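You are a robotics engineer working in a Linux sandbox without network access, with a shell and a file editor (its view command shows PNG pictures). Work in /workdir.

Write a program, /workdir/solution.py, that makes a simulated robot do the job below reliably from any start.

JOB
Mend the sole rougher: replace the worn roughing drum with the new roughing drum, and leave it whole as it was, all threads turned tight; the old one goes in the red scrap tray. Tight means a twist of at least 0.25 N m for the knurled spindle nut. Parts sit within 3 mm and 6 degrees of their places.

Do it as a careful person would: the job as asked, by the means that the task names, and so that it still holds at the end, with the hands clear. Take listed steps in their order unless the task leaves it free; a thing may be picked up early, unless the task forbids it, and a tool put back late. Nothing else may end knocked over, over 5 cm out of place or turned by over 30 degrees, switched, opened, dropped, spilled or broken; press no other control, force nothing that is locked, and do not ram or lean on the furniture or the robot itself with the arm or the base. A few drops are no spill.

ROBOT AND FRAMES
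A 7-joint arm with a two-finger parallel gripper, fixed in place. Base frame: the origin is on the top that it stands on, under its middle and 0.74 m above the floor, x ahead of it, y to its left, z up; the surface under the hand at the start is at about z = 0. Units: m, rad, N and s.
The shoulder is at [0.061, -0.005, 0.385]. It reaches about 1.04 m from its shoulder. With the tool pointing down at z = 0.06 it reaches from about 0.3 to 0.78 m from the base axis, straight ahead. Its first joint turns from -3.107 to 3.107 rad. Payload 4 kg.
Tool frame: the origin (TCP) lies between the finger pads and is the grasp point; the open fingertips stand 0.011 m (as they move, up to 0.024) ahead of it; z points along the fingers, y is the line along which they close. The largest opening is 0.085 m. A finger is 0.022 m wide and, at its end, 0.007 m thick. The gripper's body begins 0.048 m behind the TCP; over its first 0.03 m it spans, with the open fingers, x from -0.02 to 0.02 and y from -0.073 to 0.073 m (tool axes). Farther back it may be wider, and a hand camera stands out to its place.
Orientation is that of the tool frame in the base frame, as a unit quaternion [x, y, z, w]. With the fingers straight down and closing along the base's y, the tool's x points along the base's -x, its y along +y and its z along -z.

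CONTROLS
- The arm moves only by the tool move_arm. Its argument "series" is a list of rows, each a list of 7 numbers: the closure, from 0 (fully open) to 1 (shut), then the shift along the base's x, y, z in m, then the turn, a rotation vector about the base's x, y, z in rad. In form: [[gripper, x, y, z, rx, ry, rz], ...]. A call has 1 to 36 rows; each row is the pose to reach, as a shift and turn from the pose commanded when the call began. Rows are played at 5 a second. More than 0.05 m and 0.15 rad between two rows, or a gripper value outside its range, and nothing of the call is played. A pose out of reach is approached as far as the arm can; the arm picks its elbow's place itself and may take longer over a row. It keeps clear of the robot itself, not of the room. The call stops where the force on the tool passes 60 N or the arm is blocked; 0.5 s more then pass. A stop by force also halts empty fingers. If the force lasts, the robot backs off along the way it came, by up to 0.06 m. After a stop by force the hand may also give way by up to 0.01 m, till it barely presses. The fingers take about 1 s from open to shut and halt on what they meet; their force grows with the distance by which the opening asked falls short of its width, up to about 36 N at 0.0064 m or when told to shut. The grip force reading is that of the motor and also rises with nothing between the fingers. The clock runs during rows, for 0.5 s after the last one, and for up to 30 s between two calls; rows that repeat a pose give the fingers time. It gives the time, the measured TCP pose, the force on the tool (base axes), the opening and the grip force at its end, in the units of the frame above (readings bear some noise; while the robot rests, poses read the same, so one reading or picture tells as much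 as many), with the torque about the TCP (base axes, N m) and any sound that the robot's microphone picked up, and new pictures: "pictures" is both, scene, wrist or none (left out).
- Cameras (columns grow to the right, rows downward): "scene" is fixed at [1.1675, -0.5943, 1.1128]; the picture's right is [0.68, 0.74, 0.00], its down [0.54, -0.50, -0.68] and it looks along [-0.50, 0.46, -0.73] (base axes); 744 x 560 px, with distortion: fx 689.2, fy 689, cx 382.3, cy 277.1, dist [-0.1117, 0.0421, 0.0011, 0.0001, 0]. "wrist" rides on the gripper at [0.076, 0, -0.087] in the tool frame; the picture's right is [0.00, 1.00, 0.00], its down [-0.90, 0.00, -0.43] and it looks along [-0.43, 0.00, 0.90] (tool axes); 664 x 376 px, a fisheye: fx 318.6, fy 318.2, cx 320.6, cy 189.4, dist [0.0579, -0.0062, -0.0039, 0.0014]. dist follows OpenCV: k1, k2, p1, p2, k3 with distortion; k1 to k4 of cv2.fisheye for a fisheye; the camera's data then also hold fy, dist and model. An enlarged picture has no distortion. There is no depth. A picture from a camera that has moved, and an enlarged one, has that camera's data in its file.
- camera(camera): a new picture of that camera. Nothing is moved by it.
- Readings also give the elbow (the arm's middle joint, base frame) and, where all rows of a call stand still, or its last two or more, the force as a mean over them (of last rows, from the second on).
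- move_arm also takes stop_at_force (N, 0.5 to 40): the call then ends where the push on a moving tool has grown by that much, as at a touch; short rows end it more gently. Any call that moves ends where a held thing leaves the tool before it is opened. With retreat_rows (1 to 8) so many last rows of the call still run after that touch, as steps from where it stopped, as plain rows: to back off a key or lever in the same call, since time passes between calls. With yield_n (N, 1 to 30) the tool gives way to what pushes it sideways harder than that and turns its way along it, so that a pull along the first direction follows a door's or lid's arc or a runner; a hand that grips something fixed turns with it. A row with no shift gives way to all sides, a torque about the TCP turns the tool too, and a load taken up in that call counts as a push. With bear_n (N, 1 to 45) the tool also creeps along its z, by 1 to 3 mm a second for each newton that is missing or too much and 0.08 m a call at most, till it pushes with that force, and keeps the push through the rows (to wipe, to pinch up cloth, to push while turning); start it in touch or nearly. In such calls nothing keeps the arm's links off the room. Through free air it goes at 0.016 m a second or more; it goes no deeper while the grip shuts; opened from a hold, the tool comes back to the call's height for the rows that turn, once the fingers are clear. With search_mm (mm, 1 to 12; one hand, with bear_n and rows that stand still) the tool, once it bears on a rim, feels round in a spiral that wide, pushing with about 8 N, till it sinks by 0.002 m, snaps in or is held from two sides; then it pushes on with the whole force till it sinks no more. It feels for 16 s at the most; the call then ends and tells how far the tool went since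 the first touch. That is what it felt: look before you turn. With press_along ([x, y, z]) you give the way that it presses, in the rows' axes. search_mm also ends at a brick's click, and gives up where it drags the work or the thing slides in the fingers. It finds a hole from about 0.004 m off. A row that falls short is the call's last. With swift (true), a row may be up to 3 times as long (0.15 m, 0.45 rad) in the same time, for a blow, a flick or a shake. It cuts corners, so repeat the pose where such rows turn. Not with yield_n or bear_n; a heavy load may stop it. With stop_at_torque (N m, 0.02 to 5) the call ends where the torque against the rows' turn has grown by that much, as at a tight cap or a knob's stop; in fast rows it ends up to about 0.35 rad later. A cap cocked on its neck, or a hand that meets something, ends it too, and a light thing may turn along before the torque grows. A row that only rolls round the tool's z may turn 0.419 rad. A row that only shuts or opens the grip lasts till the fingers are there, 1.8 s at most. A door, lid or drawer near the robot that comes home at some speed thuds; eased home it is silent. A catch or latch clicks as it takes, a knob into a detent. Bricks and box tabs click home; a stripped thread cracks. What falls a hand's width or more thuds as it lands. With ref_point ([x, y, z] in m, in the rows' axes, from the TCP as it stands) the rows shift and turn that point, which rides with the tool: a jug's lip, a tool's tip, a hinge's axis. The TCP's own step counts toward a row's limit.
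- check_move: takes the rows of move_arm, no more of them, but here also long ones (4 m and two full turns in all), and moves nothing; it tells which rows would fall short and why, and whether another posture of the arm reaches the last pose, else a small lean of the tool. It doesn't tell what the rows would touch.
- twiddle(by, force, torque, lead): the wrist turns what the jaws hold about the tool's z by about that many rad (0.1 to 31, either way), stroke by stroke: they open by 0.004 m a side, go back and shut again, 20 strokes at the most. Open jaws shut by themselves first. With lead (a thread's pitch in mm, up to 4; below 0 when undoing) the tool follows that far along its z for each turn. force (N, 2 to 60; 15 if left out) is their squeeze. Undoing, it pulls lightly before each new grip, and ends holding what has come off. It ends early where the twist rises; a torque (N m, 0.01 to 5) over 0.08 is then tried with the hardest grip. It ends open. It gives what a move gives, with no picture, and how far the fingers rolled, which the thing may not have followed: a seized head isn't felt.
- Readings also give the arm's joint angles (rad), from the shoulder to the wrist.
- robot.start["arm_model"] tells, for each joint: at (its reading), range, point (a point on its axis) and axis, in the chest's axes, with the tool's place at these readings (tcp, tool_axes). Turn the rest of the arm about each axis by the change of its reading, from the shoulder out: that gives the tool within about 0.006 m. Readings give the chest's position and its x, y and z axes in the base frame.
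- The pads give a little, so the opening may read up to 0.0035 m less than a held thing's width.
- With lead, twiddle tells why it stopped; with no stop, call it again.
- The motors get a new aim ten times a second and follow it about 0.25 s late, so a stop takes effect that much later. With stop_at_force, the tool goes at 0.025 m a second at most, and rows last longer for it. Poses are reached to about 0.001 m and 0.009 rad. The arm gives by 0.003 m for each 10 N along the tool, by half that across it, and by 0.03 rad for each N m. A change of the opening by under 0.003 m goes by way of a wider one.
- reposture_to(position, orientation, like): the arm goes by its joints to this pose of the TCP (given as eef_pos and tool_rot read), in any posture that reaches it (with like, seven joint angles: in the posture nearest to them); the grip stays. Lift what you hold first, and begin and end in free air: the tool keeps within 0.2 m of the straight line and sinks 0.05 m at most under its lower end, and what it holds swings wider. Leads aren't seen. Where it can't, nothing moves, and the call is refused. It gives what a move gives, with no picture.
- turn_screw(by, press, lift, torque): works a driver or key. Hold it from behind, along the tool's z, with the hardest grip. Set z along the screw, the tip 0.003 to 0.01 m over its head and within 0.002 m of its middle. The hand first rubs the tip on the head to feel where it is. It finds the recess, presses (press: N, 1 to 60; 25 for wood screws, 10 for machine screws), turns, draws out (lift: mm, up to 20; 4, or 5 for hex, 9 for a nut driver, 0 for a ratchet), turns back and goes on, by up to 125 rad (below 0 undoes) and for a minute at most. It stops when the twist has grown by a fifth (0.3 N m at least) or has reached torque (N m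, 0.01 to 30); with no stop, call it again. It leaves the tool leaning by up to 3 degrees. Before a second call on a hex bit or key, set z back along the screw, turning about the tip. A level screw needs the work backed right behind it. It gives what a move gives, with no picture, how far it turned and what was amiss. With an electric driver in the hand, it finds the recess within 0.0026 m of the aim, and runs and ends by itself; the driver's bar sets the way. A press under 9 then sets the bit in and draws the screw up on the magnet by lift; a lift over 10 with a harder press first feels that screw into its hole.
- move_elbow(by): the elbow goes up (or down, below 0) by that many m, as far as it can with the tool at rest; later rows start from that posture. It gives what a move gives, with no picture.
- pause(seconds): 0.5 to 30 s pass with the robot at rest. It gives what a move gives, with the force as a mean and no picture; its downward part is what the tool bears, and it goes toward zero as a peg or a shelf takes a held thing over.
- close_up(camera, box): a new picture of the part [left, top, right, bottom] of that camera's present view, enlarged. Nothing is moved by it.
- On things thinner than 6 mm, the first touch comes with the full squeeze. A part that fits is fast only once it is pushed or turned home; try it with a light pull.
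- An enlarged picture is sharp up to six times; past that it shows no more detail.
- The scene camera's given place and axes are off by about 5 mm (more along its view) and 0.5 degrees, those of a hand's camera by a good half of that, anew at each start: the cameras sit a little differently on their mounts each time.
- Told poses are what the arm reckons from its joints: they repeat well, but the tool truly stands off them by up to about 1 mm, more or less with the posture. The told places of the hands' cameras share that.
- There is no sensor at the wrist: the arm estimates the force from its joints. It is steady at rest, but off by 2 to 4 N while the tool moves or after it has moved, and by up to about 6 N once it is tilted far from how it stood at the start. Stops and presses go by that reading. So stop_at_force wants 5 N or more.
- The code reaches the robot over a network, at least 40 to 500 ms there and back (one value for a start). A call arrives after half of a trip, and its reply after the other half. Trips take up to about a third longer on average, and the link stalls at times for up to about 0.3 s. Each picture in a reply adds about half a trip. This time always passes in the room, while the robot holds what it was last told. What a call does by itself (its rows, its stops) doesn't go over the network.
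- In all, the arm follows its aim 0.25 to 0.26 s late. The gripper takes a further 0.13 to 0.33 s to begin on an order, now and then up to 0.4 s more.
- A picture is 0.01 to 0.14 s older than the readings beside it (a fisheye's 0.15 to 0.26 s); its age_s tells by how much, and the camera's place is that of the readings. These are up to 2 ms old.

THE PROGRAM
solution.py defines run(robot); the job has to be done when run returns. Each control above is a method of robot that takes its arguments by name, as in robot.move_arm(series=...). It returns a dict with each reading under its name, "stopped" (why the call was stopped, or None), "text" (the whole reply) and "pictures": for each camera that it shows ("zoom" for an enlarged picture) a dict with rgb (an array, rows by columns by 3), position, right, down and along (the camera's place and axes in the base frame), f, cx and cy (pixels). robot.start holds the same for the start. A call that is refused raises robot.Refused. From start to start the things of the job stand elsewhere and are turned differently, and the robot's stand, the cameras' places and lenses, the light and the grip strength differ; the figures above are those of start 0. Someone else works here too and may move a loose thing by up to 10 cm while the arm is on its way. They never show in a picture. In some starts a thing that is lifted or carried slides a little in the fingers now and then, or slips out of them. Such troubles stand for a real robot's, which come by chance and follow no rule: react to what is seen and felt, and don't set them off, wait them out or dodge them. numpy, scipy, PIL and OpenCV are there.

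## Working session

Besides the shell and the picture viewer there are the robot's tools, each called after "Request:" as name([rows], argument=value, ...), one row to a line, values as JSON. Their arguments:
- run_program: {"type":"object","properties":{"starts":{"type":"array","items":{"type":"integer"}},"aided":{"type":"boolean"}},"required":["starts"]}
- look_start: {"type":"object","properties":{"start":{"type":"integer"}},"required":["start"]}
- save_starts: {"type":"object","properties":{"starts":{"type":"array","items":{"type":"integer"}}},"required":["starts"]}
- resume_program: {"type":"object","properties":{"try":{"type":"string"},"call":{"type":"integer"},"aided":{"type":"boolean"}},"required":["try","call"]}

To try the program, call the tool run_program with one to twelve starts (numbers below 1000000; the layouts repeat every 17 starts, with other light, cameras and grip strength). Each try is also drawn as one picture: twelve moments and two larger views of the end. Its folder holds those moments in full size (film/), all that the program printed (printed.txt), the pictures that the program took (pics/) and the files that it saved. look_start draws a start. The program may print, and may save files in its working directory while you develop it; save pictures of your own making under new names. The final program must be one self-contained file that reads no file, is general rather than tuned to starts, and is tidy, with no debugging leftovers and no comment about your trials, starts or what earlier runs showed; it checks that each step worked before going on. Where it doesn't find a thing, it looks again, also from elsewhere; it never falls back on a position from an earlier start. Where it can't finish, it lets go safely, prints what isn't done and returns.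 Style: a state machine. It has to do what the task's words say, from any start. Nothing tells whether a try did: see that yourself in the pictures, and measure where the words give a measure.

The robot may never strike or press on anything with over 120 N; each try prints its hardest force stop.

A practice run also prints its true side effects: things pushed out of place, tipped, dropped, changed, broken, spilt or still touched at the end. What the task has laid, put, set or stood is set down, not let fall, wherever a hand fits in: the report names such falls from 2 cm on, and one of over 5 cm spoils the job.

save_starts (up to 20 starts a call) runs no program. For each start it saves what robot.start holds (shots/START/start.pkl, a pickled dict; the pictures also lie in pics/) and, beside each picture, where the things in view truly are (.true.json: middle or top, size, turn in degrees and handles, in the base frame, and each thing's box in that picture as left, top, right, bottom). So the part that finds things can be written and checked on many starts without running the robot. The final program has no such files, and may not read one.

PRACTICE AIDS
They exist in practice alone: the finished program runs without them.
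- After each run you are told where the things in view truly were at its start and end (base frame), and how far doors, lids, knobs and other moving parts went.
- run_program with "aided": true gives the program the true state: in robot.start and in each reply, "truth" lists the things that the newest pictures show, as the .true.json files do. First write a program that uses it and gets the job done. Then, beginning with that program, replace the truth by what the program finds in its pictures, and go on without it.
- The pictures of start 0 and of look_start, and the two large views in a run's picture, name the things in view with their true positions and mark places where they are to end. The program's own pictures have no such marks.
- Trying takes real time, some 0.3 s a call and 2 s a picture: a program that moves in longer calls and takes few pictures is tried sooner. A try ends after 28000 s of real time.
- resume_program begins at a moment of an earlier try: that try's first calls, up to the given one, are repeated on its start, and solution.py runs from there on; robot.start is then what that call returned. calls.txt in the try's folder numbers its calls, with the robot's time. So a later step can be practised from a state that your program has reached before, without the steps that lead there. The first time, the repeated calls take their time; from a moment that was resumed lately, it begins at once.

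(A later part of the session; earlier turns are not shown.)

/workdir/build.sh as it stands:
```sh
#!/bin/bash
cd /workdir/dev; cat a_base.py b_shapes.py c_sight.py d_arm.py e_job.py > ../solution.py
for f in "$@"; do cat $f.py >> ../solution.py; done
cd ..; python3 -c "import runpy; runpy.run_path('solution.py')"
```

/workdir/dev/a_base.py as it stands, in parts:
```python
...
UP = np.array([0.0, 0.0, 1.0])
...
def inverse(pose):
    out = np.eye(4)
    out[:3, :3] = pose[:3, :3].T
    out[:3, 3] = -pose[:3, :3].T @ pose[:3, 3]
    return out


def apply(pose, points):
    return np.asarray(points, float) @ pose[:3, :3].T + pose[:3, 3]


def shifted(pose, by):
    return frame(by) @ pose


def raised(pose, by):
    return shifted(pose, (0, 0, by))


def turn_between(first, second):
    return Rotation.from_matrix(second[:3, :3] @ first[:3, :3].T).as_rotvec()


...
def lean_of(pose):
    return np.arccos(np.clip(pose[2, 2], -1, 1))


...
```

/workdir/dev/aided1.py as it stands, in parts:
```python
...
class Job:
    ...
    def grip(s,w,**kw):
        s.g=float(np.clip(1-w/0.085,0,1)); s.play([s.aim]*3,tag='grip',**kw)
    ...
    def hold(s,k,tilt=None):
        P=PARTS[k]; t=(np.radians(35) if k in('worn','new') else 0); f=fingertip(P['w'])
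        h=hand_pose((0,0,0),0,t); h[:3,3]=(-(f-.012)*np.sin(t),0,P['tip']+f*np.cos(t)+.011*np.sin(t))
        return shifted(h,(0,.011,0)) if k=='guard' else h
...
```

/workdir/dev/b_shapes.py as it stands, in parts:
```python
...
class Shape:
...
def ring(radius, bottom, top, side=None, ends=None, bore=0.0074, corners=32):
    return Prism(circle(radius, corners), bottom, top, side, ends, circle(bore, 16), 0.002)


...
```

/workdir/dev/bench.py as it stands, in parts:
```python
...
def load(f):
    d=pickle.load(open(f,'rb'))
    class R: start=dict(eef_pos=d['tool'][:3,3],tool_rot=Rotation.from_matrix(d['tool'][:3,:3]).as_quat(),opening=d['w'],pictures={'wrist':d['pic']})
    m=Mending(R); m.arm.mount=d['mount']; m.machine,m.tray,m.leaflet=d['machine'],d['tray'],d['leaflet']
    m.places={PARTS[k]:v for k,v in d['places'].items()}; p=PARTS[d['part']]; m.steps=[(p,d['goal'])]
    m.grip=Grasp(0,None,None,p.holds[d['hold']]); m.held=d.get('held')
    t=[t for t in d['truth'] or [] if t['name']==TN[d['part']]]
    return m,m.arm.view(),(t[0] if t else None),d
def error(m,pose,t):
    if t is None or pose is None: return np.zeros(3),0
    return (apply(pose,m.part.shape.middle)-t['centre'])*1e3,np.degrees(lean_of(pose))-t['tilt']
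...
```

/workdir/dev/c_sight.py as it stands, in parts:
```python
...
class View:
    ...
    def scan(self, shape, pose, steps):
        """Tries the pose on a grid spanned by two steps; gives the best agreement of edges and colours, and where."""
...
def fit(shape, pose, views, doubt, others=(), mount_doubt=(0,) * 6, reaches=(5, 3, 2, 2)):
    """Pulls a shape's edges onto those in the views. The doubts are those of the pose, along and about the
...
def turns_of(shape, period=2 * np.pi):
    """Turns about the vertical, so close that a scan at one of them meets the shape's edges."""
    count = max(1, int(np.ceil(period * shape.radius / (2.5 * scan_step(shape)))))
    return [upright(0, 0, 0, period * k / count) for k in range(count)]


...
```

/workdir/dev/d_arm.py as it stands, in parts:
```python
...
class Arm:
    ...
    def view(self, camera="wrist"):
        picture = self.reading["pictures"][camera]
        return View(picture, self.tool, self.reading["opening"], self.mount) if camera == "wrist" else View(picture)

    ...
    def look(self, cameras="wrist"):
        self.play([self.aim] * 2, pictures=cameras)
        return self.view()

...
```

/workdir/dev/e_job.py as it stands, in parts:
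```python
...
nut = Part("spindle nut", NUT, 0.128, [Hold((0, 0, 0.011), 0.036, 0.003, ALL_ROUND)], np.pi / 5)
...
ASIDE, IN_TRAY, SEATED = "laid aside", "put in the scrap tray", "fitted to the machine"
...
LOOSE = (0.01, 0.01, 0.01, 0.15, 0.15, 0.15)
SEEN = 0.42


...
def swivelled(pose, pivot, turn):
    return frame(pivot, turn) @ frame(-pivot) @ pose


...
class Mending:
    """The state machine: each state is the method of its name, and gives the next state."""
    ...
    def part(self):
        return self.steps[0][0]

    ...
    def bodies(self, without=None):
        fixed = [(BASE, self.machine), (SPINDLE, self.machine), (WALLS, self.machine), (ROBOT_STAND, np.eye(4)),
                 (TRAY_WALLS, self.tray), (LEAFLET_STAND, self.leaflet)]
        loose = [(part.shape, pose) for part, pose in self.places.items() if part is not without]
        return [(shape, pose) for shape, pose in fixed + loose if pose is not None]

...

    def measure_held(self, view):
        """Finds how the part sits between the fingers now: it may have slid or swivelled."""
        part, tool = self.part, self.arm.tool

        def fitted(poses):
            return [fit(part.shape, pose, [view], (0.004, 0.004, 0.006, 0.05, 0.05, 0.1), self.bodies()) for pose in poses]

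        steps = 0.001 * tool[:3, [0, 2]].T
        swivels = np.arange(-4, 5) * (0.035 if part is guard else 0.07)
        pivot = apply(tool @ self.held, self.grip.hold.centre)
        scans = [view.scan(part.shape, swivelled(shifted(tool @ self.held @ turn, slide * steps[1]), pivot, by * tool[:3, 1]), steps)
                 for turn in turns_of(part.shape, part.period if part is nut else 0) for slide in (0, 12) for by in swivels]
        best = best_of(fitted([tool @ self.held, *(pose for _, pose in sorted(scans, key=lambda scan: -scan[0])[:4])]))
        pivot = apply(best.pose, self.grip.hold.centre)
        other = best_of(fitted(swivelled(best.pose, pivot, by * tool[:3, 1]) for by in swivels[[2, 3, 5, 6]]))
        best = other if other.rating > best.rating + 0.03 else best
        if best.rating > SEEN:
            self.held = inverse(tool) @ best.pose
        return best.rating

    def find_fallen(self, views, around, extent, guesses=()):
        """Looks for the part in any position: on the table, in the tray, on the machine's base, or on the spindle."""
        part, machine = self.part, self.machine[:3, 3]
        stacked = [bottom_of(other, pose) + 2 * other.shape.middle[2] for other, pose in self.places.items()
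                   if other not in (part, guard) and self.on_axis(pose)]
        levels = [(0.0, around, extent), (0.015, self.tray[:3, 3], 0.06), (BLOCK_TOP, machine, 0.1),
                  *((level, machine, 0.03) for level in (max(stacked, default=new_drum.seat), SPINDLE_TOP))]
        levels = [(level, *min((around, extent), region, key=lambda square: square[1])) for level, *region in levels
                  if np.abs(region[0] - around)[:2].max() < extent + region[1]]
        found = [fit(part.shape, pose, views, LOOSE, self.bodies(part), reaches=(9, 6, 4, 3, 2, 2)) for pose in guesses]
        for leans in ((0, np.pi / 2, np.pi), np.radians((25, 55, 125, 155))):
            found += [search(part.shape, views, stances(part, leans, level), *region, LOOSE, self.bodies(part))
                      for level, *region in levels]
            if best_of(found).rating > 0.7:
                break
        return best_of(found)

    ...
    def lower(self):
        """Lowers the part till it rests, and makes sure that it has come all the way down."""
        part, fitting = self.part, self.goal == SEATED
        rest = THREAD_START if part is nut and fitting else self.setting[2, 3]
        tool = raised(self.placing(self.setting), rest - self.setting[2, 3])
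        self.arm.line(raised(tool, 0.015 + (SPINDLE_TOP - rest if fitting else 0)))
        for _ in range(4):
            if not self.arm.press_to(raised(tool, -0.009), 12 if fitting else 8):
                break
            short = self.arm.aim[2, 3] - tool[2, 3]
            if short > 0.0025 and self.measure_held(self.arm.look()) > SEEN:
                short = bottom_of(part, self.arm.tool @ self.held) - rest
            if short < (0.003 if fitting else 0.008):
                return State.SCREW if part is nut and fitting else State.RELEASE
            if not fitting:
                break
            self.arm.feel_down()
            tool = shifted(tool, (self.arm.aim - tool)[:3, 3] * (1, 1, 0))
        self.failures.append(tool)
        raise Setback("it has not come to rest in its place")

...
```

View /tmp/o.png

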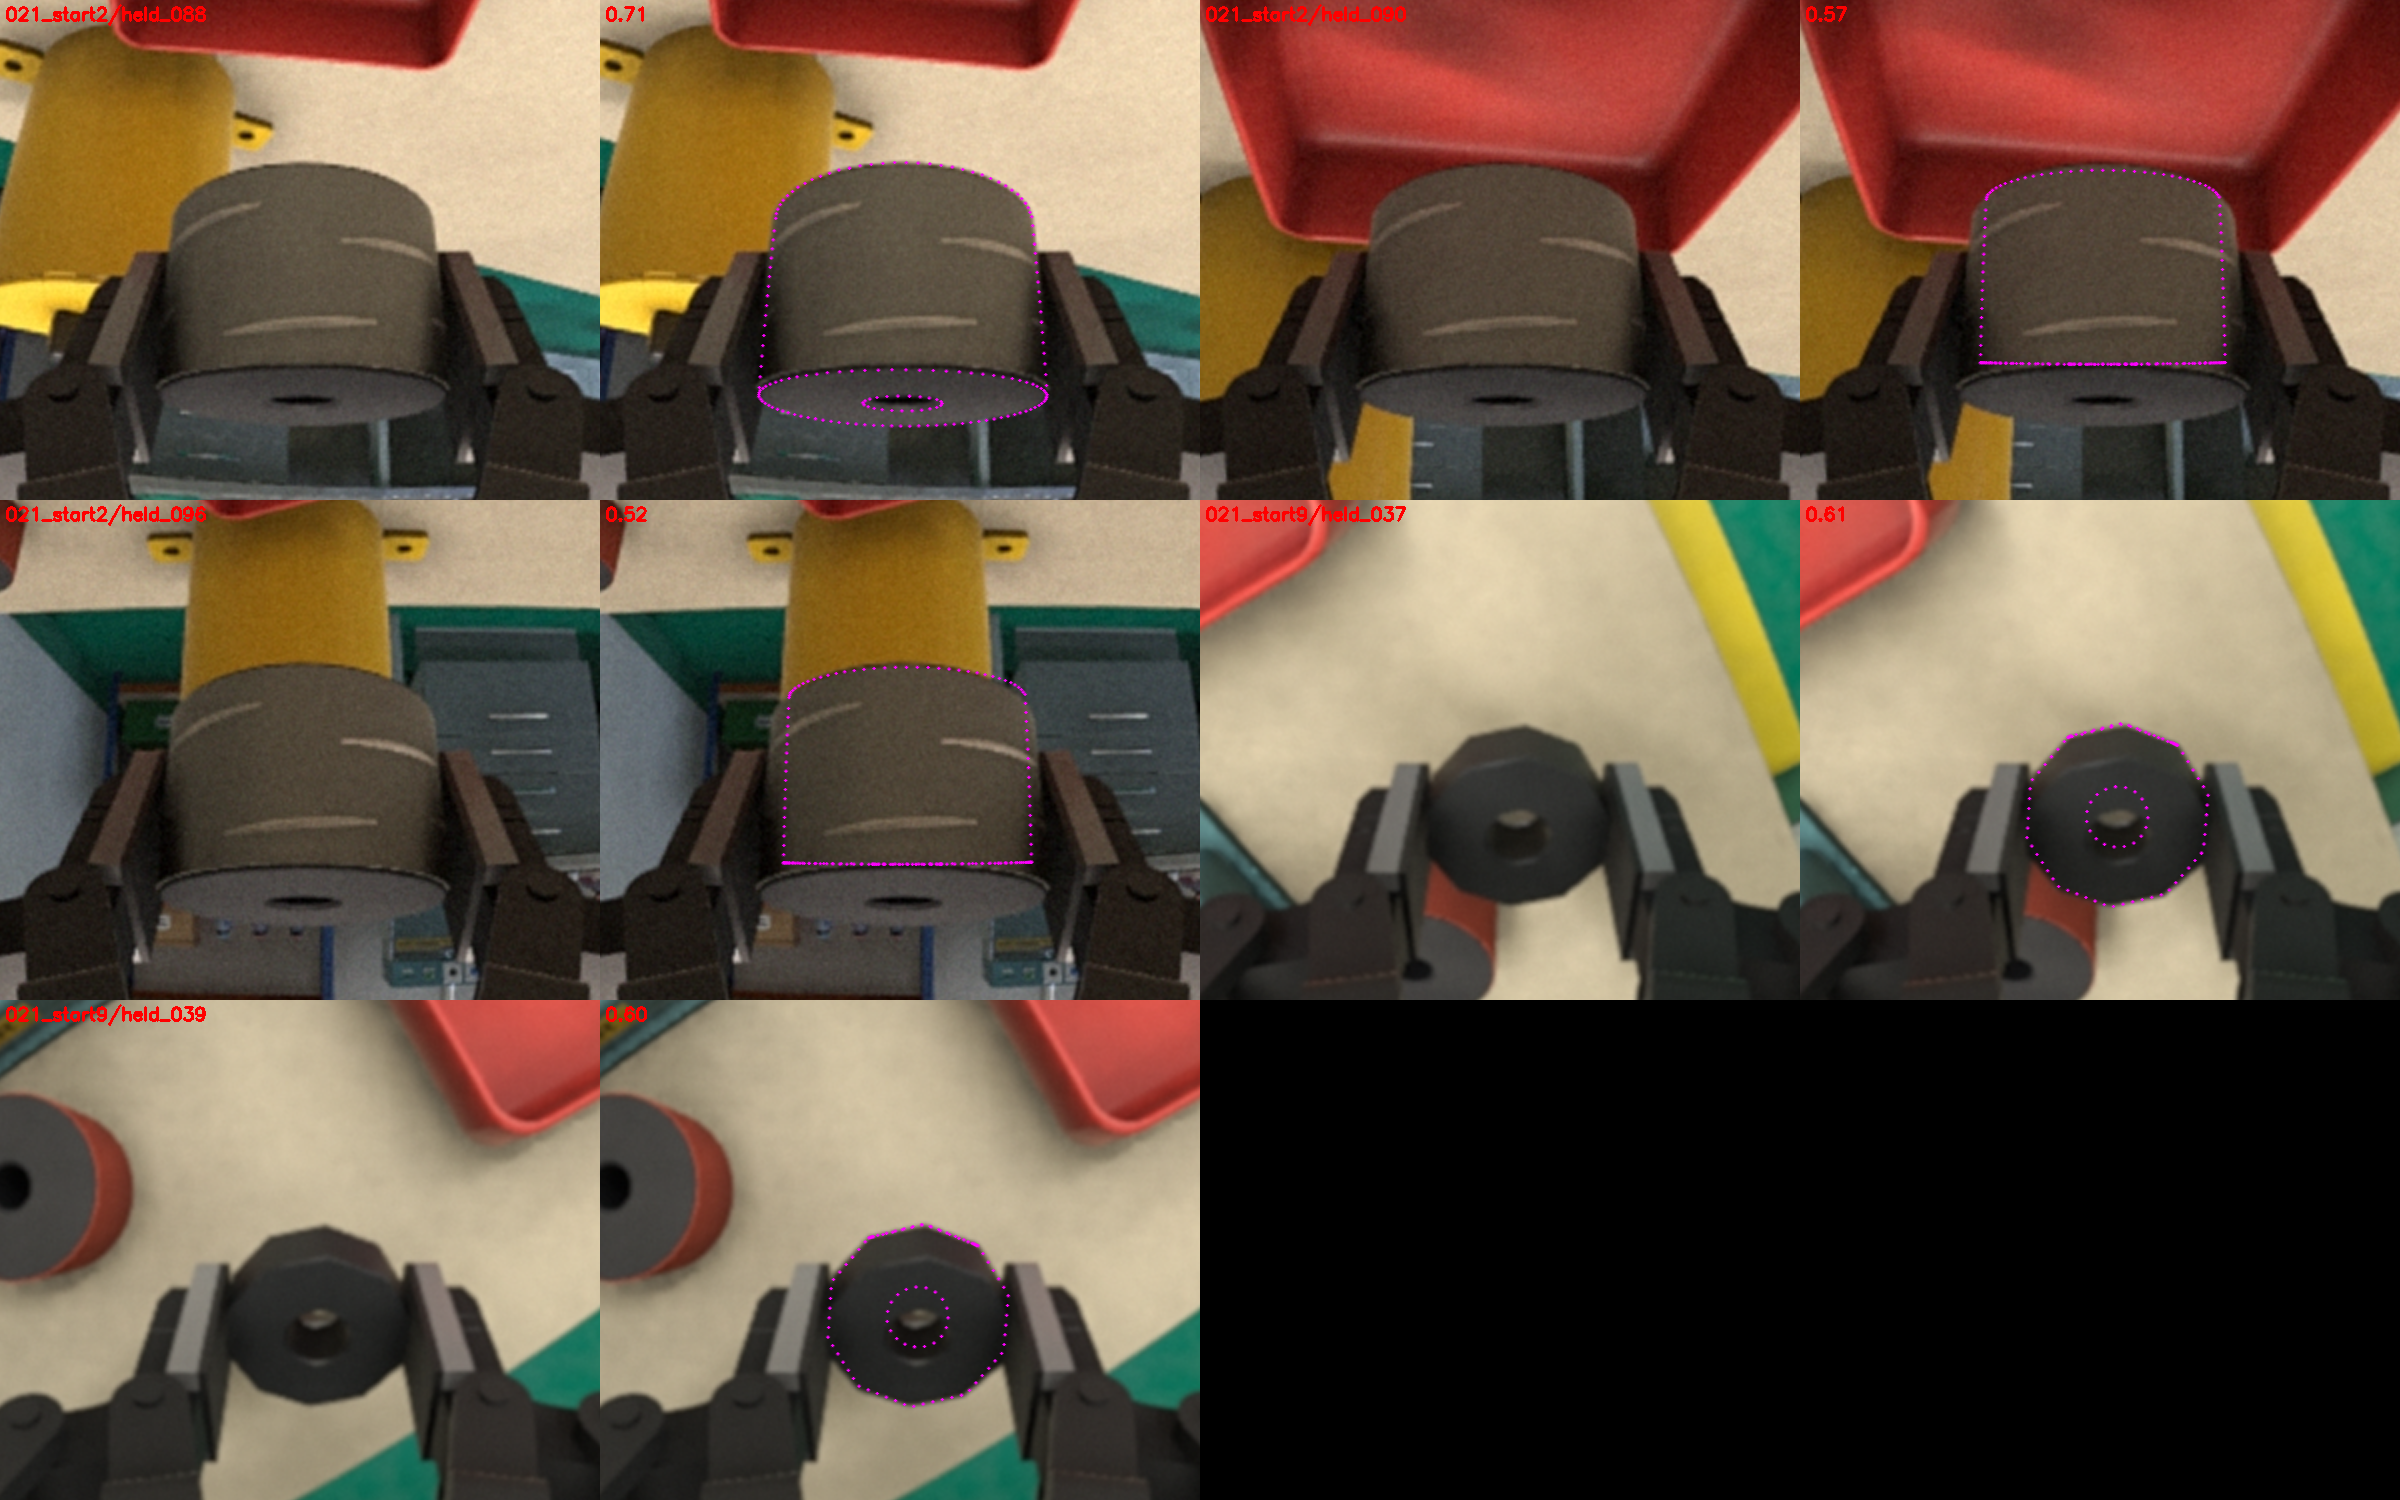

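```bash
cd /workdir && cat > /tmp/t4.py <<'E'
exec(open('/workdir/dev/bench.py').read())
for f in sorted(glob.glob('/workdir/runs/*/held_*.pkl')):
    m,v,t,d=load(f)
    if t is None: print(f,'no truth'); continue
    e,l=error(m,d['tool']@m.held,t); e=-e
    if np.linalg.norm(e)>2.8 or abs(l)>1.5: print(f[14:],m.part.name,'world',e,'tool',e@d['tool'][:3,:3],'tilt',t['tilt'],'prior lean %.1f'%(l+t['tilt']))
E
python3 /tmp/t4.py; grep -h HELD runs/021*/trace.txt runs/017*/trace.txt | awk '{$1="";$2="";print}' | sort | cut -c1-110
```

```text
021_start2/held_096.pkl worn drum world [ 0.52 16.22 10.14] tool [  4.05   0.44 -18.7 ] tilt 11 prior lean 3.8
021_start2/held_098.pkl worn drum world [-0.5  13.9   9.69] tool [  2.74  -0.79 -16.71] tilt 11 prior lean 3.7
021_start2/held_104.pkl worn drum world [-6.83 13.61  9.78] tool [  3.62   0.39 -17.73] tilt 11 prior lean 3.7
021_start2/held_106.pkl worn drum world [-6.7  14.58  9.52] tool [  4.33   0.9  -18.12] tilt 11 prior lean 3.7
021_start2/held_176.pkl brass brush world [0.79 0.2  3.03] tool [ 0.45 -0.38 -3.08] tilt 5 prior lean 0.3
021_start3/held_037.pkl spindle nut world [0.73 0.22 1.55] tool [ 0.78  0.08 -1.54] tilt 2 prior lean 0.1
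021_start5/held_038.pkl spindle nut world [-0.2  -0.73  4.29] tool [ 2.   -0.72 -3.8 ] tilt 31 prior lean 0.2
021_start7/held_037.pkl spindle nut world [ 1.75 -0.05  3.34] tool [ 1.62 -0.63 -3.35] tilt 1 prior lean 0.4
021_start7/held_139.pkl brass brush world [0.88 0.03 4.36] tool [ 0.18 -0.32 -4.43] tilt 8 prior lean 0.1
021_start9/held_039.pkl spindle nut world [0.3  1.32 5.16] tool [ 3.48 -0.51 -4.01] tilt 27 prior lean 0.0
021_start9/held_247.pkl spindle nut world [2.22 0.6  2.15] tool [ 2.18 -0.73 -2.16] tilt 0 prior lean 1.0
  brass brush 0.53 shift=[ 0.3 0.4 -1. ] err=[ 1. 0.3 -0. ] lean=0.6/0
  brass brush 0.53 shift=[ 0.5 0.2 -0.8] err=[ 0.9 0.7 -0.1] lean=0.7/1
  brass brush 0.53 shift=[-0.7 0.1 -1.8] err=[-0.3 -0.2 -1.2] lean=5.1/5
  brass brush 0.53 shift=[2.5 0.6 4.4] err=[-0.2 -0.8 -5.1] lean=8.5/0
  brass brush 0.54 shift=[ 0.9 0.1 -1. ] err=[0.6 0.5 0.5] lean=0.5/0
  brass brush 0.54 shift=[ 0.9 0.2 -1.6] err=[-0.9 -1.2 1.7] lean=0.4/0
  brass brush 0.54 shift=[ 1. 0.5 -1.8] err=[ 0.1 -0.4 1.2] lean=0.8/0
  brass brush 0.55 shift=[ 0.7 -0.5 -1.5] err=[1.1 0.4 0.6] lean=2.1/0
  brass brush 0.55 shift=[0.1 0.1 0. ] err=[-0.6 -0.7 -1.2] lean=0.4/1
  brass brush 0.57 shift=[ 0.1 0.6 -1.2] err=[ 0.8 -0.2 0.6] lean=0.7/1
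  brass brush 0.57 shift=[ 1.2 -0.9 -1.7] err=[ 0.9 -0.5 1. ] lean=2.7/0
  brass brush 0.57 shift=[ 1.3 -0.2 -2.7] err=[1.7 0.1 2.1] lean=1.6/0
  brass brush 0.57 shift=[-0.6 0.3 -1. ] err=[-1. -0.4 -3.3] lean=2.1/8
  brass brush 0.57 shift=[0.5 0. 2.3] err=[-0.1 -0.7 -3.2] lean=4.9/0
  brass brush 0.58 shift=[ 0.8 -0.3 -1.3] err=[ 0.5 -0.5 0.9] lean=1.8/0
  brass brush 0.59 shift=[ 0.8 0.4 -0.2] err=[0.3 0.3 0.7] lean=1.0/0
  brass brush 0.60 shift=[ 0.2 1.1 -0.2] err=[ 0.1 -0.5 -0.2] lean=1.4/0
  brass brush 0.61 shift=[-0.2 0.2 7.5] err=[ 0.3 0.1 -1.2] lean=0.9/0
  brass brush 0.61 shift=[1.2 0.3 2.6] err=[-1. 0.6 -3.5] lean=6.2/0
  clamp flange 0.68 shift=[ 0.8 0.3 -1. ] err=[ 1.4 -1.3 1.2] lean=1.9/0
  clamp flange 0.68 shift=[ 0.9 0.4 -0.4] err=[ 0.8 -0.9 0.1] lean=2.0/0
  clamp flange 0.71 shift=[ 1. 0.2 -1.5] err=[ 0.8 -0.8 1.2] lean=2.3/0
  clamp flange 0.73 shift=[ 0.7 -0. -1.2] err=[ 2. -0.1 0.8] lean=1.2/0
  clamp flange 0.73 shift=[ 1.1 -0.1 -0.9] err=[ 0.6 -0.7 0.5] lean=1.8/0
  clamp flange 0.80 shift=[ 0.2 -0.5 -1. ] err=[ 1.2 -0.5 0.8] lean=2.0/0
  clamp flange 0.80 shift=[ 0.6 -0. -1.6] err=[ 1.5 -0.3 1.3] lean=2.1/0
  clamp flange 0.81 shift=[ 0.1 0.2 -0.7] err=[ 0.9 -0.1 0.4] lean=1.4/0
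  clamp flange 0.83 shift=[ 0.5 -0.2 -2. ] err=[ 0.7 -0.5 1.9] lean=1.6/0
  clamp flange 0.85 shift=[ 0. 0.6 -0.3] err=[-0.4 -0.7 -0.1] lean=0.5/0
  clamp flange 0.85 shift=[ 0.8 -0.3 -0.3] err=[ 0.4 -0.7 0.7] lean=1.6/0
  clamp flange 0.85 shift=[ 0.9 -0. -1.3] err=[1.6 0.2 0.7] lean=1.5/0
  clamp flange 0.86 shift=[ 1. 0.1 -0.1] err=[-0.7 -0.1 -0.3] lean=1.2/0
  clamp flange 0.89 shift=[ 0.8 0.2 -0.9] err=[ 0.3 -0.6 0.5] lean=1.2/0
  clamp flange 0.89 shift=[-0.3 0.7 0.1] err=[-0.2 -0.6 0. ] lean=0.7/0
  clamp flange 0.94 shift=[ 0.3 0.8 -0.7] err=[ 0.1 -0. 0.5] lean=0.8/1
  guard 0.77 shift=[ 0.5 -0.4 -0.7] err=[ 0.1 0.4 -0.9] lean=0.5/0 yaw=0.3
  guard 0.79 shift=[ 0.4 -0.1 0.1] err=[-0.6 0.9 -0.2] lean=0.2/0 yaw=-0.6
  guard 0.79 shift=[-0.6 0.9 3.2] err=[-0.4 0.3 -1.6] lean=0.3/0 yaw=0.4
  guard 0.79 shift=[-1.2 -0.4 -0.3] err=[-0.9 0.2 -1.3] lean=0.2/0 yaw=0.1
  guard 0.80 shift=[ 0.1 0.7 -0.5] err=[ 0. -0. -1.1] lean=0.1/0 yaw=0.5
  guard 0.80 shift=[ 1. -0.5 0.9] err=[-0.2 -0.8 -1.9] lean=0.4/0 yaw=0.2
  guard 0.80 shift=[0.7 0.6 0.4] err=[-0.1 -0.8 -2. ] lean=0.2/0 yaw=0.3
  guard 0.81 shift=[-1. 0.2 -0.1] err=[-0.1 -0.6 -0.7] lean=0.2/0 yaw=-0.0
  guard 0.82 shift=[-0.2 -0.1 -0.3] err=[-0.4 -0.2 -1.4] lean=0.1/0 yaw=0.3
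  guard 0.82 shift=[-0.2 0.3 -1.2] err=[-0.2 -1. -0.2] lean=0.1/0 yaw=0.1
  guard 0.82 shift=[-0.3 0.2 -0.6] err=[-1.2 0. -0. ] lean=0.3/0 yaw=-0.7
  guard 0.83 shift=[-0. -0.1 -0.8] err=[ 0.2 -0.1 -0.9] lean=0.5/0 yaw=-0.7
  guard 0.83 shift=[-0.8 0.9 -0.1] err=[-0.7 0.6 -1.1] lean=0.2/0 yaw=-0.6
  guard 0.84 shift=[-0.2 0.3 0.3] err=[ 0.5 -0.3 -1. ] lean=0.3/0 yaw=-0.1
  guard 0.84 shift=[-1.2 -0. 0.1] err=[ 0.1 -0.1 -1.2] lean=0.3/0 yaw=-0.6
  guard 0.84 shift=[-1.5 -0.4 0.3] err=[-0.7 -0.4 -1.6] lean=0.4/0 yaw=0.6
  new drum 0.66 shift=[0.2 0.4 1.7] err=[-1.5 -0.3 -0.8] lean=0.5/0
  new drum 0.75 shift=[1.2 0.5 0.2] err=[-0. -0.3 -1. ] lean=0.4/0
  new drum 0.76 shift=[-0. 0.1 0.4] err=[ 0.4 -0.1 -0.3] lean=0.6/0
  new drum 0.81 shift=[0.3 0.1 1.1] err=[-0.7 0.8 -1.2] lean=0.4/0
  new drum 0.82 shift=[ 0.2 0.1 -0.1] err=[ 0.1 -0.1 0. ] lean=0.2/0
  new drum 0.83 shift=[ 0.4 -0.1 0.1] err=[ 0.3 -0.4 -0.6] lean=0.1/0
  new drum 0.83 shift=[ 0.5 0.6 -0.1] err=[-0.9 0.9 -0.2] lean=0.7/0
  new drum 0.93 shift=[ 0.4 -0.9 0.4] err=[-0.5 -0.5 0.1] lean=0.7/0
  spacer 0.71 shift=[0.5 0.6 1.1] err=[-0. -0.4 -1.4] lean=1.1/0
  spacer 0.73 shift=[-0.1 -0.4 0.6] err=[-0.2 0.3 -0.3] lean=0.8/0
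  spacer 0.74 shift=[-0.4 -0.3 0.6] err=[-0.2 -0.4 -0.5] lean=0.8/0
  spacer 0.75 shift=[-0.5 0.2 1.9] err=[-1.5 0. -2.2] lean=1.6/0
  spacer 0.75 shift=[-1.6 0.5 2.4] err=[-1. -0.9 -2.7] lean=1.8/0
  spacer 0.79 shift=[-0.5 -0.6 1.3] err=[ 0.1 0.7 -0.7] lean=0.8/0
  spacer 0.79 shift=[-1.1 -0.3 2. ] err=[-1. -1.1 -1.9] lean=1.3/0
  spacer 0.81 shift=[-0.3 -0.5 0.9] err=[-0.1 -0. -1.1] lean=1.3/0
  spacer 0.81 shift=[0. 0.1 0.7] err=[-0.3 -0.3 -0.8] lean=0.1/0
  spacer 0.82 shift=[-0.6 0.5 0.8] err=[-0.8 0.6 -1. ] lean=1.3/0
  spacer 0.82 shift=[-6.4 0. 5.6] err=[ 0.8 3. -7.7] lean=10.5/0
  spacer 0.84 shift=[ 0.2 -0.2 0.6] err=[-0.5 0.2 -0.4] lean=0.9/0
  spacer 0.88 shift=[-0.5 -0.7 0.9] err=[-0.8 0.1 -1. ] lean=1.2/0
  spacer 0.88 shift=[0.7 0.3 0.6] err=[-0. -0.1 -0.8] lean=0.7/0
  spacer 0.90 shift=[0.2 0.4 0.6] err=[-0.8 0.5 -0.5] lean=0.2/0
  spacer 0.92 shift=[-0.4 0.5 0.9] err=[-0.2 0.4 -1. ] lean=0.3/0
  spacer 0.95 shift=[ 5.8 0.5 -5.5] err=[ 0.3 0.5 -1.8] lean=0.6/4
  spindle nut 0.56 shift=[-6.9 0.3 2.6] err=[-0.1 2.4 -3.6] lean=30.6/1 yaw=-15.7
  spindle nut 0.59 shift=[-5.4 -0.5 4.8] err=[-0.9 1.3 -3.4] lean=27.0/0 yaw=-17.0
  spindle nut 0.60 shift=[-0.8 -0.3 0.2] err=[-1. -1.5 -5.7] lean=0.8/27 yaw=17.9
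  spindle nut 0.61 shift=[ 1. -1. 0.3] err=[-0.6 0.2 -4.1] lean=4.2/31 yaw=16.2
  spindle nut 0.61 shift=[-6.3 0.5 2.8] err=[-2. 1.2 -4. ] lean=26.9/0 yaw=-13.6
  spindle nut 0.62 shift=[-1.7 -0. 5.1] err=[-1.9 1. -2.8] lean=1.1/1 yaw=16.6
  spindle nut 0.65 shift=[-0.1 0.4 0.1] err=[-0. 0.3 -0.8] lean=0.8/0 yaw=-17.4
  spindle nut 0.65 shift=[-0.1 1. 1.3] err=[-2. 0.4 -1.4] lean=1.7/1 yaw=-17.5
  spindle nut 0.66 shift=[ 0.1 0.1 -0. ] err=[-1.8 0. -3.3] lean=0.7/1 yaw=17.2
  spindle nut 0.66 shift=[-0.4 -0.1 0.3] err=[-0.5 -0.3 -0.8] lean=0.3/0 yaw=16.5
  spindle nut 0.66 shift=[-0.9 0.1 2.3] err=[-2.1 -0.1 -2.8] lean=1.1/0 yaw=17.3
  spindle nut 0.67 shift=[ 0.1 -0.1 -0. ] err=[-2.1 -0.5 -2.1] lean=1.3/0 yaw=17.9
  spindle nut 0.68 shift=[-0.5 0.8 1.1] err=[-1.1 -0.1 -1.3] lean=0.6/0 yaw=17.1
  spindle nut 0.69 shift=[ 0.2 0.2 -0.1] err=[-0.6 -0.3 -1.4] lean=0.5/2 yaw=-17.1
  spindle nut 0.70 shift=[-0.3 -0.5 1.7] err=[-1.4 0.8 -2.1] lean=1.0/0 yaw=-17.5
  spindle nut 0.70 shift=[-1.3 0.6 3. ] err=[-1.5 -0.1 -1.6] lean=1.2/1 yaw=16.0
  spindle nut 0.71 shift=[ 0.2 -0.4 1.3] err=[-0.6 0.5 -1.6] lean=0.4/0 yaw=17.7
  spindle nut 0.71 shift=[-0.3 0.4 0.2] err=[-1.1 1.1 -1.9] lean=1.3/1 yaw=-17.9
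  spindle nut 0.71 shift=[-0.8 0. 1.7] err=[-1.8 0.5 -2.1] lean=1.6/1 yaw=16.6
  spindle nut 0.71 shift=[-1.3 0. 3.7] err=[-1. -0.6 -1.6] lean=1.6/0 yaw=-17.6
  spindle nut 0.72 shift=[-0.2 0.2 -0.2] err=[-1.1 -1. -1.5] lean=0.3/1 yaw=16.7
  spindle nut 0.72 shift=[-1.3 -0.2 1. ] err=[-0.7 -0.1 -1.5] lean=1.0/0 yaw=17.5
  spindle nut 0.74 shift=[-1.1 -0.6 1.8] err=[-0.8 1.1 -2. ] lean=0.6/1 yaw=-17.5
  worn drum 0.42 shift=[ 0.7 0.3 -0.5] err=[ 0.7 -1.4 -0.2] lean=0.2/0
  worn drum 0.49 shift=[ 1.3 -0.8 -0.8] err=[ 5.4 -13.6 -9.9] lean=3.6/11
  worn drum 0.51 shift=[-1.1 -1.3 1.5] err=[ -0.7 -15.7 -10. ] lean=3.7/11
  worn drum 0.52 shift=[ 1.3 1. -1.7] err=[ 0.5 -14.1 -9.9] lean=3.7/11
  worn drum 0.54 shift=[-0. 0.4 0.1] err=[ 6.9 -13.7 -9.9] lean=3.8/11
  worn drum 0.57 shift=[-1. 0.2 14.3] err=[ 5.9 -11.9 -12.6] lean=14.6/0
  worn drum 0.60 shift=[-0.3 0.6 -0.1] err=[ 0.3 0. -0.1] lean=0.1/1
  worn drum 0.62 shift=[-0.2 -0.8 -0.4] err=[ 0.3 -0.6 -0.1] lean=0.6/0
  worn drum 0.63 shift=[-0.3 -0.2 0.7] err=[ 0.6 -0.2 -0.6] lean=0.3/1
  worn drum 0.63 shift=[-0.3 0.4 0.6] err=[ 0.5 -0.5 0. ] lean=0.7/1
  worn drum 0.64 shift=[-0.2 -0. 0.1] err=[ 0.8 0.4 -0.4] lean=0.3/0
  worn drum 0.65 shift=[-0.9 0.9 0.6] err=[-0.5 0.5 -0.4] lean=0.7/0
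  worn drum 0.66 shift=[ 0.6 -0.3 -0.5] err=[ 0.4 -0.6 -0.6] lean=0.1/0
  worn drum 0.66 shift=[0.1 0.1 0.1] err=[0.1 0.5 0. ] lean=0.3/0
  worn drum 0.68 shift=[ 1.8 -0.4 5.3] err=[ 0.8 -0.1 -0.1] lean=1.1/1
  worn drum 0.70 shift=[ 0.2 0.2 -0.1] err=[ 0.6 -0.5 -0. ] lean=0.4/0
  worn drum 0.71 shift=[ 0.3 -0.1 0. ] err=[-0.9 -0.1 -0.3] lean=0.3/0
  worn drum 0.72 shift=[-0.3 -0.1 0.7] err=[-0.6 -0.2 -0.5] lean=0.2/0
  worn drum 0.74 shift=[ 0.1 1. -0.5] err=[ 0.4 -0.7 0.4] lean=3.2/0
  worn drum 0.76 shift=[ 0.7 0.4 -0.3] err=[ 0.1 -0.5 -0.8] lean=0.8/0
  worn drum 0.87 shift=[-1.4 -0.9 0.7] err=[ 0.2 0. -1.3] lean=2.1/3
```

```bash
cd /workdir && cat > dev/hb.py <<'E'
exec(open('/workdir/dev/bench.py').read())
import sys
def mh(self,view,W=0.015,doubt=(0.002,0.002,0.003,0.03,0.03,0.1),keep=6):
    part, tool = self.part, self.arm.tool
    before = tool @ self.held
    pivot = apply(before, self.grip.hold.centre)
    def merit(sighting):
        slide = apply(sighting[1], self.grip.hold.centre) - pivot
        swivel = turn_between(before, sighting[1]) @ tool[:3, 1]
        return sighting[0] - W * np.sum((np.r_[slide, swivel] / (0.003, 0.003, 0.01, 0.1)) ** 2)
    steps = 0.0005 * tool[:3, [0, 1]].T
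    swivels = np.linspace(-0.12, 0.12, 7 if part is guard else 3)
    guesses=[raised(swivelled(before @ turn, pivot, by * tool[:3, 1]), -slide) for turn in turns_of(part.shape, part.period if part is nut else 0) for slide in (-0.004, 0, 0.004, 0.008, 0.012) for by in swivels]
    scans = sorted((view.scan(part.shape, pose, steps) for pose in guesses), key=merit, reverse=True)
    best = max((fit(part.shape, pose, [view], doubt, self.bodies()) for pose in [before, *(pose for _, pose in scans[:keep])]), key=merit)
    if best.rating > 0.35:
        self.held = inverse(tool) @ best.pose
    return best.rating
V={'old':Mending.measure_held,'a':mh,'b':lambda m,v:mh(m,v,0.03),'c':lambda m,v:mh(m,v,0.015,(0.001,0.001,0.002,0.015,0.015,0.1)),'d':lambda m,v:mh(m,v,0.03,(0.001,0.001,0.002,0.015,0.015,0.1)),'e':lambda m,v:mh(m,v,0.03,(0.0005,0.0005,0.001,0.008,0.008,0.1))}
rng=np.random.default_rng(0); res=collections.defaultdict(list)
for f in sorted(glob.glob('/workdir/runs/*/held_*.pkl')):
    m,v,t,d=load(f)
    if t is None or t['tilt']>1: continue
    P=d['tool']@m.held; e,l=error(m,P,t)
    if np.linalg.norm(e)>4.5 or abs(l)>1.5: continue
    if m.part is nut: P=shifted(P,-e*1e-3-.0012*UP)
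    for case in range(3):
        s=0 if case==0 else rng.uniform(.002,.010); a=0 if case<2 else rng.choice([-1,1])*rng.uniform(.05,.12)
        piv=apply(P,m.grip.hold.centre); Q=shifted(swivelled(P,piv,a*d['tool'][:3,1]),s*UP+rng.normal(0,.0005,3))
        for k in sys.argv[1:]:
            m.held=inverse(d['tool'])@Q; r=V[k](m,v); E=d['tool']@m.held
            foot=(E-P)[:3,3]*1e3
            res[k,m.part.name,case].append((np.hypot(*foot[:2]),abs(foot[2]),np.degrees(lean_of(E)),r))
for key in sorted(res):
    a=np.array(res[key]); print(key,len(a),'xy %.1f/%.1f z %.1f/%.1f lean %.1f/%.1f rating %.2f/%.2f'%(a[:,0].mean(),a[:,0].max(),a[:,1].mean(),a[:,1].max(),a[:,2].mean(),a[:,2].max(),a[:,3].mean(),a[:,3].min()))
E
(python3 dev/hb.py a c > /tmp/p1.txt 2>&1 & python3 dev/hb.py old e > /tmp/p2.txt 2>&1; wait); cat /tmp/p1.txt /tmp/p2.txt | sort -t, -k2,3 -s
```

```text
('e', 'brass brush', 0) 13 xy 0.6/1.1 z 0.8/1.9 lean 0.3/0.6 rating 0.54/0.51
('c', 'brass brush', 0) 13 xy 0.8/2.0 z 1.1/3.6 lean 1.0/6.5 rating 0.56/0.51
('a', 'brass brush', 0) 13 xy 0.9/1.9 z 1.1/3.5 lean 1.3/6.4 rating 0.56/0.53
('old', 'brass brush', 0) 13 xy 0.9/2.1 z 1.3/3.6 lean 1.9/6.8 rating 0.56/0.52
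('e', 'brass brush', 1) 13 xy 0.7/1.2 z 1.2/2.7 lean 0.3/0.5 rating 0.53/0.50
('a', 'brass brush', 1) 13 xy 0.9/2.0 z 1.1/3.6 lean 1.4/6.5 rating 0.56/0.53
('old', 'brass brush', 1) 13 xy 0.9/2.1 z 1.3/3.6 lean 1.9/6.8 rating 0.56/0.53
('c', 'brass brush', 1) 13 xy 0.9/2.2 z 1.4/3.2 lean 1.1/6.6 rating 0.55/0.51
('c', 'brass brush', 2) 13 xy 0.8/1.4 z 1.7/4.0 lean 1.6/3.2 rating 0.54/0.49
('e', 'brass brush', 2) 13 xy 0.8/2.0 z 2.0/4.1 lean 2.6/6.1 rating 0.51/0.43
('a', 'brass brush', 2) 13 xy 0.8/2.3 z 1.6/3.9 lean 1.8/7.5 rating 0.56/0.53
('old', 'brass brush', 2) 13 xy 1.0/2.1 z 1.3/3.6 lean 1.9/6.7 rating 0.56/0.53
('e', 'clamp flange', 0) 12 xy 0.6/1.1 z 0.4/0.9 lean 0.2/0.6 rating 0.74/0.56
('c', 'clamp flange', 0) 12 xy 0.6/1.2 z 0.7/2.1 lean 0.6/1.1 rating 0.77/0.61
('a', 'clamp flange', 0) 12 xy 0.7/1.1 z 0.8/1.7 lean 1.2/1.9 rating 0.80/0.67
('old', 'clamp flange', 0) 12 xy 0.8/1.3 z 0.9/1.9 lean 1.5/2.6 rating 0.80/0.68
('c', 'clamp flange', 1) 12 xy 0.7/1.3 z 0.8/2.1 lean 0.7/1.4 rating 0.77/0.61
('e', 'clamp flange', 1) 12 xy 0.7/1.4 z 0.8/2.1 lean 0.3/0.6 rating 0.74/0.58
('a', 'clamp flange', 1) 12 xy 0.8/1.2 z 0.9/1.9 lean 1.3/2.1 rating 0.80/0.67
('old', 'clamp flange', 1) 12 xy 0.8/1.7 z 0.9/2.0 lean 1.5/2.4 rating 0.80/0.68
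('old', 'clamp flange', 2) 12 xy 0.8/1.1 z 0.9/1.9 lean 1.5/2.3 rating 0.80/0.68
('a', 'clamp flange', 2) 12 xy 1.0/1.6 z 1.1/2.1 lean 1.8/2.9 rating 0.80/0.64
('e', 'clamp flange', 2) 12 xy 1.0/2.4 z 1.5/4.9 lean 2.5/4.6 rating 0.68/0.58
('c', 'clamp flange', 2) 12 xy 1.1/2.4 z 1.3/2.9 lean 2.0/3.5 rating 0.74/0.59
('e', 'guard', 0) 12 xy 0.7/1.1 z 0.6/3.3 lean 0.2/0.5 rating 0.80/0.77
('c', 'guard', 0) 12 xy 0.7/1.1 z 0.7/3.2 lean 0.3/0.5 rating 0.81/0.77
('old', 'guard', 0) 12 xy 0.7/1.1 z 0.7/3.2 lean 0.3/0.5 rating 0.81/0.77
('a', 'guard', 0) 12 xy 0.7/1.2 z 0.7/3.3 lean 0.3/0.6 rating 0.81/0.77
('old', 'guard', 1) 12 xy 0.7/1.1 z 0.7/3.2 lean 0.3/0.5 rating 0.81/0.77
('a', 'guard', 1) 12 xy 0.7/1.2 z 0.7/3.3 lean 0.3/0.5 rating 0.81/0.77
('c', 'guard', 1) 12 xy 0.7/1.2 z 0.8/3.2 lean 0.3/0.5 rating 0.81/0.77
('e', 'guard', 1) 12 xy 0.7/1.2 z 0.9/3.4 lean 0.2/0.5 rating 0.80/0.77
('old', 'guard', 2) 12 xy 0.7/1.1 z 0.7/3.1 lean 0.3/0.5 rating 0.81/0.77
('a', 'guard', 2) 12 xy 0.7/1.1 z 0.7/3.2 lean 0.3/0.5 rating 0.81/0.77
('c', 'guard', 2) 12 xy 0.7/1.2 z 0.8/3.2 lean 0.3/0.5 rating 0.81/0.77
('e', 'guard', 2) 12 xy 0.7/1.2 z 0.8/3.5 lean 0.3/0.4 rating 0.80/0.77
('e', 'new drum', 0) 6 xy 0.4/0.8 z 0.7/1.3 lean 0.2/0.5 rating 0.77/0.63
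('c', 'new drum', 0) 6 xy 0.5/0.8 z 0.7/1.4 lean 0.3/0.5 rating 0.78/0.65
('a', 'new drum', 0) 6 xy 0.5/0.8 z 0.7/1.4 lean 0.3/0.6 rating 0.78/0.65
('old', 'new drum', 0) 6 xy 0.6/1.0 z 0.7/1.5 lean 0.4/0.7 rating 0.78/0.65
('a', 'new drum', 1) 6 xy 0.5/0.7 z 0.7/1.4 lean 0.5/1.1 rating 0.77/0.64
('c', 'new drum', 1) 6 xy 0.7/1.3 z 0.6/1.4 lean 0.3/0.5 rating 0.77/0.65
('e', 'new drum', 1) 6 xy 0.7/1.5 z 0.7/1.4 lean 0.3/0.4 rating 0.75/0.64
('old', 'new drum', 1) 6 xy 0.8/2.4 z 0.8/2.1 lean 0.5/0.9 rating 0.78/0.63
('old', 'new drum', 2) 6 xy 0.6/1.2 z 0.7/1.5 lean 0.4/0.8 rating 0.78/0.65
('a', 'new drum', 2) 6 xy 0.9/2.2 z 0.7/2.0 lean 0.4/0.6 rating 0.78/0.63
('c', 'new drum', 2) 6 xy 1.2/2.0 z 0.7/1.3 lean 0.9/1.5 rating 0.68/0.61
('e', 'new drum', 2) 6 xy 1.2/2.0 z 2.1/2.9 lean 2.7/4.0 rating 0.60/0.48
('c', 'spacer', 0) 12 xy 0.6/1.2 z 0.5/0.9 lean 0.3/0.6 rating 0.78/0.68
('e', 'spacer', 0) 12 xy 0.6/1.2 z 0.5/1.2 lean 0.2/0.4 rating 0.76/0.66
('old', 'spacer', 0) 12 xy 0.6/1.4 z 1.1/2.0 lean 0.9/1.8 rating 0.80/0.71
('a', 'spacer', 0) 12 xy 0.7/1.7 z 1.0/2.6 lean 0.7/1.5 rating 0.80/0.72
('old', 'spacer', 1) 12 xy 0.7/1.6 z 1.2/2.8 lean 0.9/1.8 rating 0.80/0.71
('a', 'spacer', 1) 12 xy 0.8/1.5 z 1.1/2.5 lean 0.7/1.5 rating 0.80/0.70
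('c', 'spacer', 1) 12 xy 0.8/1.6 z 0.9/2.5 lean 0.4/0.8 rating 0.78/0.68
('e', 'spacer', 1) 12 xy 1.0/1.8 z 1.1/2.8 lean 0.2/0.4 rating 0.76/0.65
('a', 'spacer', 2) 12 xy 0.7/1.7 z 1.1/2.7 lean 0.9/2.2 rating 0.78/0.67
('c', 'spacer', 2) 12 xy 0.7/2.0 z 0.8/2.6 lean 1.1/3.1 rating 0.73/0.57
('old', 'spacer', 2) 12 xy 0.8/1.8 z 1.6/5.9 lean 3.1/26.4 rating 0.79/0.59
('e', 'spacer', 2) 12 xy 0.8/2.4 z 1.5/5.3 lean 1.7/4.9 rating 0.69/0.54
('e', 'spindle nut', 0) 16 xy 1.1/1.9 z 0.3/1.2 lean 0.3/0.9 rating 0.64/0.52
('c', 'spindle nut', 0) 16 xy 1.3/2.7 z 0.5/2.4 lean 0.4/1.0 rating 0.67/0.60
('a', 'spindle nut', 0) 16 xy 1.4/2.5 z 0.7/2.1 lean 0.8/1.2 rating 0.68/0.63
('old', 'spindle nut', 0) 16 xy 2.3/7.2 z 0.9/2.0 lean 4.8/31.0 rating 0.65/0.46
('a', 'spindle nut', 1) 16 xy 1.3/2.4 z 0.8/1.9 lean 0.7/1.2 rating 0.68/0.63
('c', 'spindle nut', 1) 16 xy 1.3/2.5 z 0.8/2.0 lean 0.4/1.1 rating 0.66/0.61
('e', 'spindle nut', 1) 16 xy 1.4/2.7 z 1.3/3.5 lean 0.3/1.0 rating 0.63/0.56
('old', 'spindle nut', 1) 16 xy 2.5/7.1 z 1.0/2.6 lean 6.3/30.4 rating 0.67/0.56
('c', 'spindle nut', 2) 16 xy 1.4/2.5 z 1.1/2.8 lean 2.0/6.2 rating 0.63/0.46
('e', 'spindle nut', 2) 16 xy 1.4/2.7 z 1.1/2.5 lean 2.2/6.4 rating 0.61/0.44
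('a', 'spindle nut', 2) 16 xy 1.6/3.6 z 0.9/2.7 lean 1.5/4.2 rating 0.66/0.47
('old', 'spindle nut', 2) 16 xy 2.8/7.1 z 1.1/2.9 lean 7.7/27.5 rating 0.66/0.53
('e', 'worn drum', 0) 13 xy 0.6/1.0 z 0.2/0.4 lean 0.2/0.3 rating 0.63/0.42
('c', 'worn drum', 0) 13 xy 0.6/1.0 z 0.2/0.4 lean 0.3/0.6 rating 0.64/0.42
('a', 'worn drum', 0) 13 xy 0.7/2.5 z 0.3/1.3 lean 0.5/2.3 rating 0.64/0.42
('old', 'worn drum', 0) 13 xy 1.3/9.0 z 1.0/11.1 lean 1.5/14.6 rating 0.64/0.42
('e', 'worn drum', 1) 13 xy 0.7/2.3 z 0.2/0.6 lean 0.2/0.4 rating 0.61/0.40
('c', 'worn drum', 1) 13 xy 0.8/2.3 z 0.2/0.5 lean 0.3/0.5 rating 0.64/0.42
('a', 'worn drum', 1) 13 xy 0.9/2.2 z 0.3/0.8 lean 0.4/0.8 rating 0.63/0.42
('old', 'worn drum', 1) 13 xy 0.9/2.6 z 0.8/5.6 lean 0.6/2.5 rating 0.64/0.32
('c', 'worn drum', 2) 13 xy 0.9/2.4 z 0.9/7.7 lean 0.8/3.2 rating 0.59/0.28
('a', 'worn drum', 2) 13 xy 1.0/2.3 z 0.9/7.7 lean 1.4/6.1 rating 0.60/0.31
('old', 'worn drum', 2) 13 xy 1.0/2.4 z 1.0/7.7 lean 1.4/8.0 rating 0.63/0.33
('e', 'worn drum', 2) 13 xy 1.4/2.4 z 1.6/7.7 lean 2.4/5.9 rating 0.53/0.27
```

```bash
cd /workdir && python3 - <<'E'
p='/workdir/dev/e_job.py'; s=open(p).read()
old=s[s.index("    def measure_held(self"):s.index("    def find_fallen(")]
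new='''    def measure_held(self, view):
        """Finds how the part sits between the fingers now, as it may have slid down or swivelled; tells if it shows."""
        part, tool, centre = self.part, self.arm.tool, self.grip.hold.centre
        before, hinge = tool @ self.held, tool[:3, 1]

        def likelihood(sighting):
            change = np.r_[apply(sighting[1], centre) - apply(before, centre), turn_between(before, sighting[1]) @ hinge]
            return sighting[0] - 0.015 * np.sum((change / (0.003, 0.003, 0.01, 0.1)) ** 2)

        changes = itertools.product(turns_of(part.shape, part.period if part is nut else 0),
                                    np.linspace(-0.12, 0.12, 7 if part is guard else 3), np.linspace(-0.012, 0.004, 5))
        guesses = [raised(swivelled(before @ turn, apply(before, centre), by * hinge), rise) for turn, by, rise in changes]
        scans = sorted((view.scan(part.shape, pose, 0.0005 * tool[:3, :2].T) for pose in guesses), key=likelihood)
        poses = [before, *(pose for _, pose in scans[-6:])]
        best = max((fit(part.shape, pose, [view], GRIPPED, self.bodies()) for pose in poses), key=likelihood)
        if best.rating > GLIMPSED:
            self.held = inverse(tool) @ best.pose
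        return best.rating

'''
s=s.replace(old,new)
s=s.replace("SEEN = 0.42\n","GRIPPED = (0.001, 0.001, 0.002, 0.015, 0.015, 0.1)\nSEEN, GLIMPSED = 0.42, 0.33\n")
s=s.replace("self.measure_held(self.arm.look()) > SEEN","self.measure_held(self.arm.look()) > GLIMPSED")
open(p,'w').write(s)
E
cat > /tmp/t5.py <<'E'
exec(open('/workdir/dev/bench.py').read())
S=[]
for f in sorted(glob.glob('/workdir/runs/*/held_*.pkl')):
    m,v,t,d=load(f)
    if m.part is nut and t and t['tilt']<2 and lean_of(d['tool']@m.held)<.02 and d['goal']==SEATED: S.append((m,v,t,d))
print(len(S))
for r in (.0185,.0188,.019):
  for lo,hi in ((.004,.0172),(.004,.018),(.005,.018),(.003,.0172)):
    nut.shape=Shape(ring(r, lo, hi, "dark", "dark", 0.0063, 10), ring(0.011, 0, 0.005, bore=0.0063)); o=[]
    for m,v,t,d in S:
        m.held=d['held']; q=m.measure_held(v); o.append([*(m.held-d['held'])[:3,3]*1e3,q])
    print(r,lo,hi,np.mean(o,0),np.std(o,0))
E
python3 /tmp/t5.py
```

```text
7
0.0185 0.004 0.0172 [ 1.18  0.3  -1.03  0.66] [0.54 0.41 0.85 0.02]
0.0185 0.004 0.018 [0.65 0.3  0.17 0.62] [0.3  0.38 0.59 0.01]
0.0185 0.005 0.018 [ 1.26  0.28 -0.3   0.53] [0.21 0.36 0.54 0.03]
0.0185 0.003 0.0172 [ 0.39  0.34 -0.32  0.6 ] [0.26 0.37 0.54 0.01]
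0.0188 0.004 0.0172 [ 0.41  0.31 -0.05  0.66] [0.24 0.36 0.47 0.02]
0.0188 0.004 0.018 [-0.14  0.31  1.2   0.6 ] [0.42 0.36 0.84 0.02]
0.0188 0.005 0.018 [0.63 0.32 0.5  0.53] [0.15 0.36 0.45 0.02]
0.0188 0.003 0.0172 [-0.27  0.31  0.53  0.59] [0.18 0.37 0.43 0.02]
0.019 0.004 0.0172 [-0.18  0.35  0.73  0.66] [0.31 0.38 0.6  0.02]
0.019 0.004 0.018 [-0.96  0.3   2.3   0.61] [0.48 0.31 1.08 0.02]
0.019 0.005 0.018 [-0.1   0.34  1.51  0.52] [0.39 0.36 0.9  0.03]
0.019 0.003 0.0172 [-1.11  0.31  1.62  0.59] [0.63 0.34 1.14 0.02]
```

```bash
cd /workdir && ./build.sh z_log
```

```text
(no output)
```

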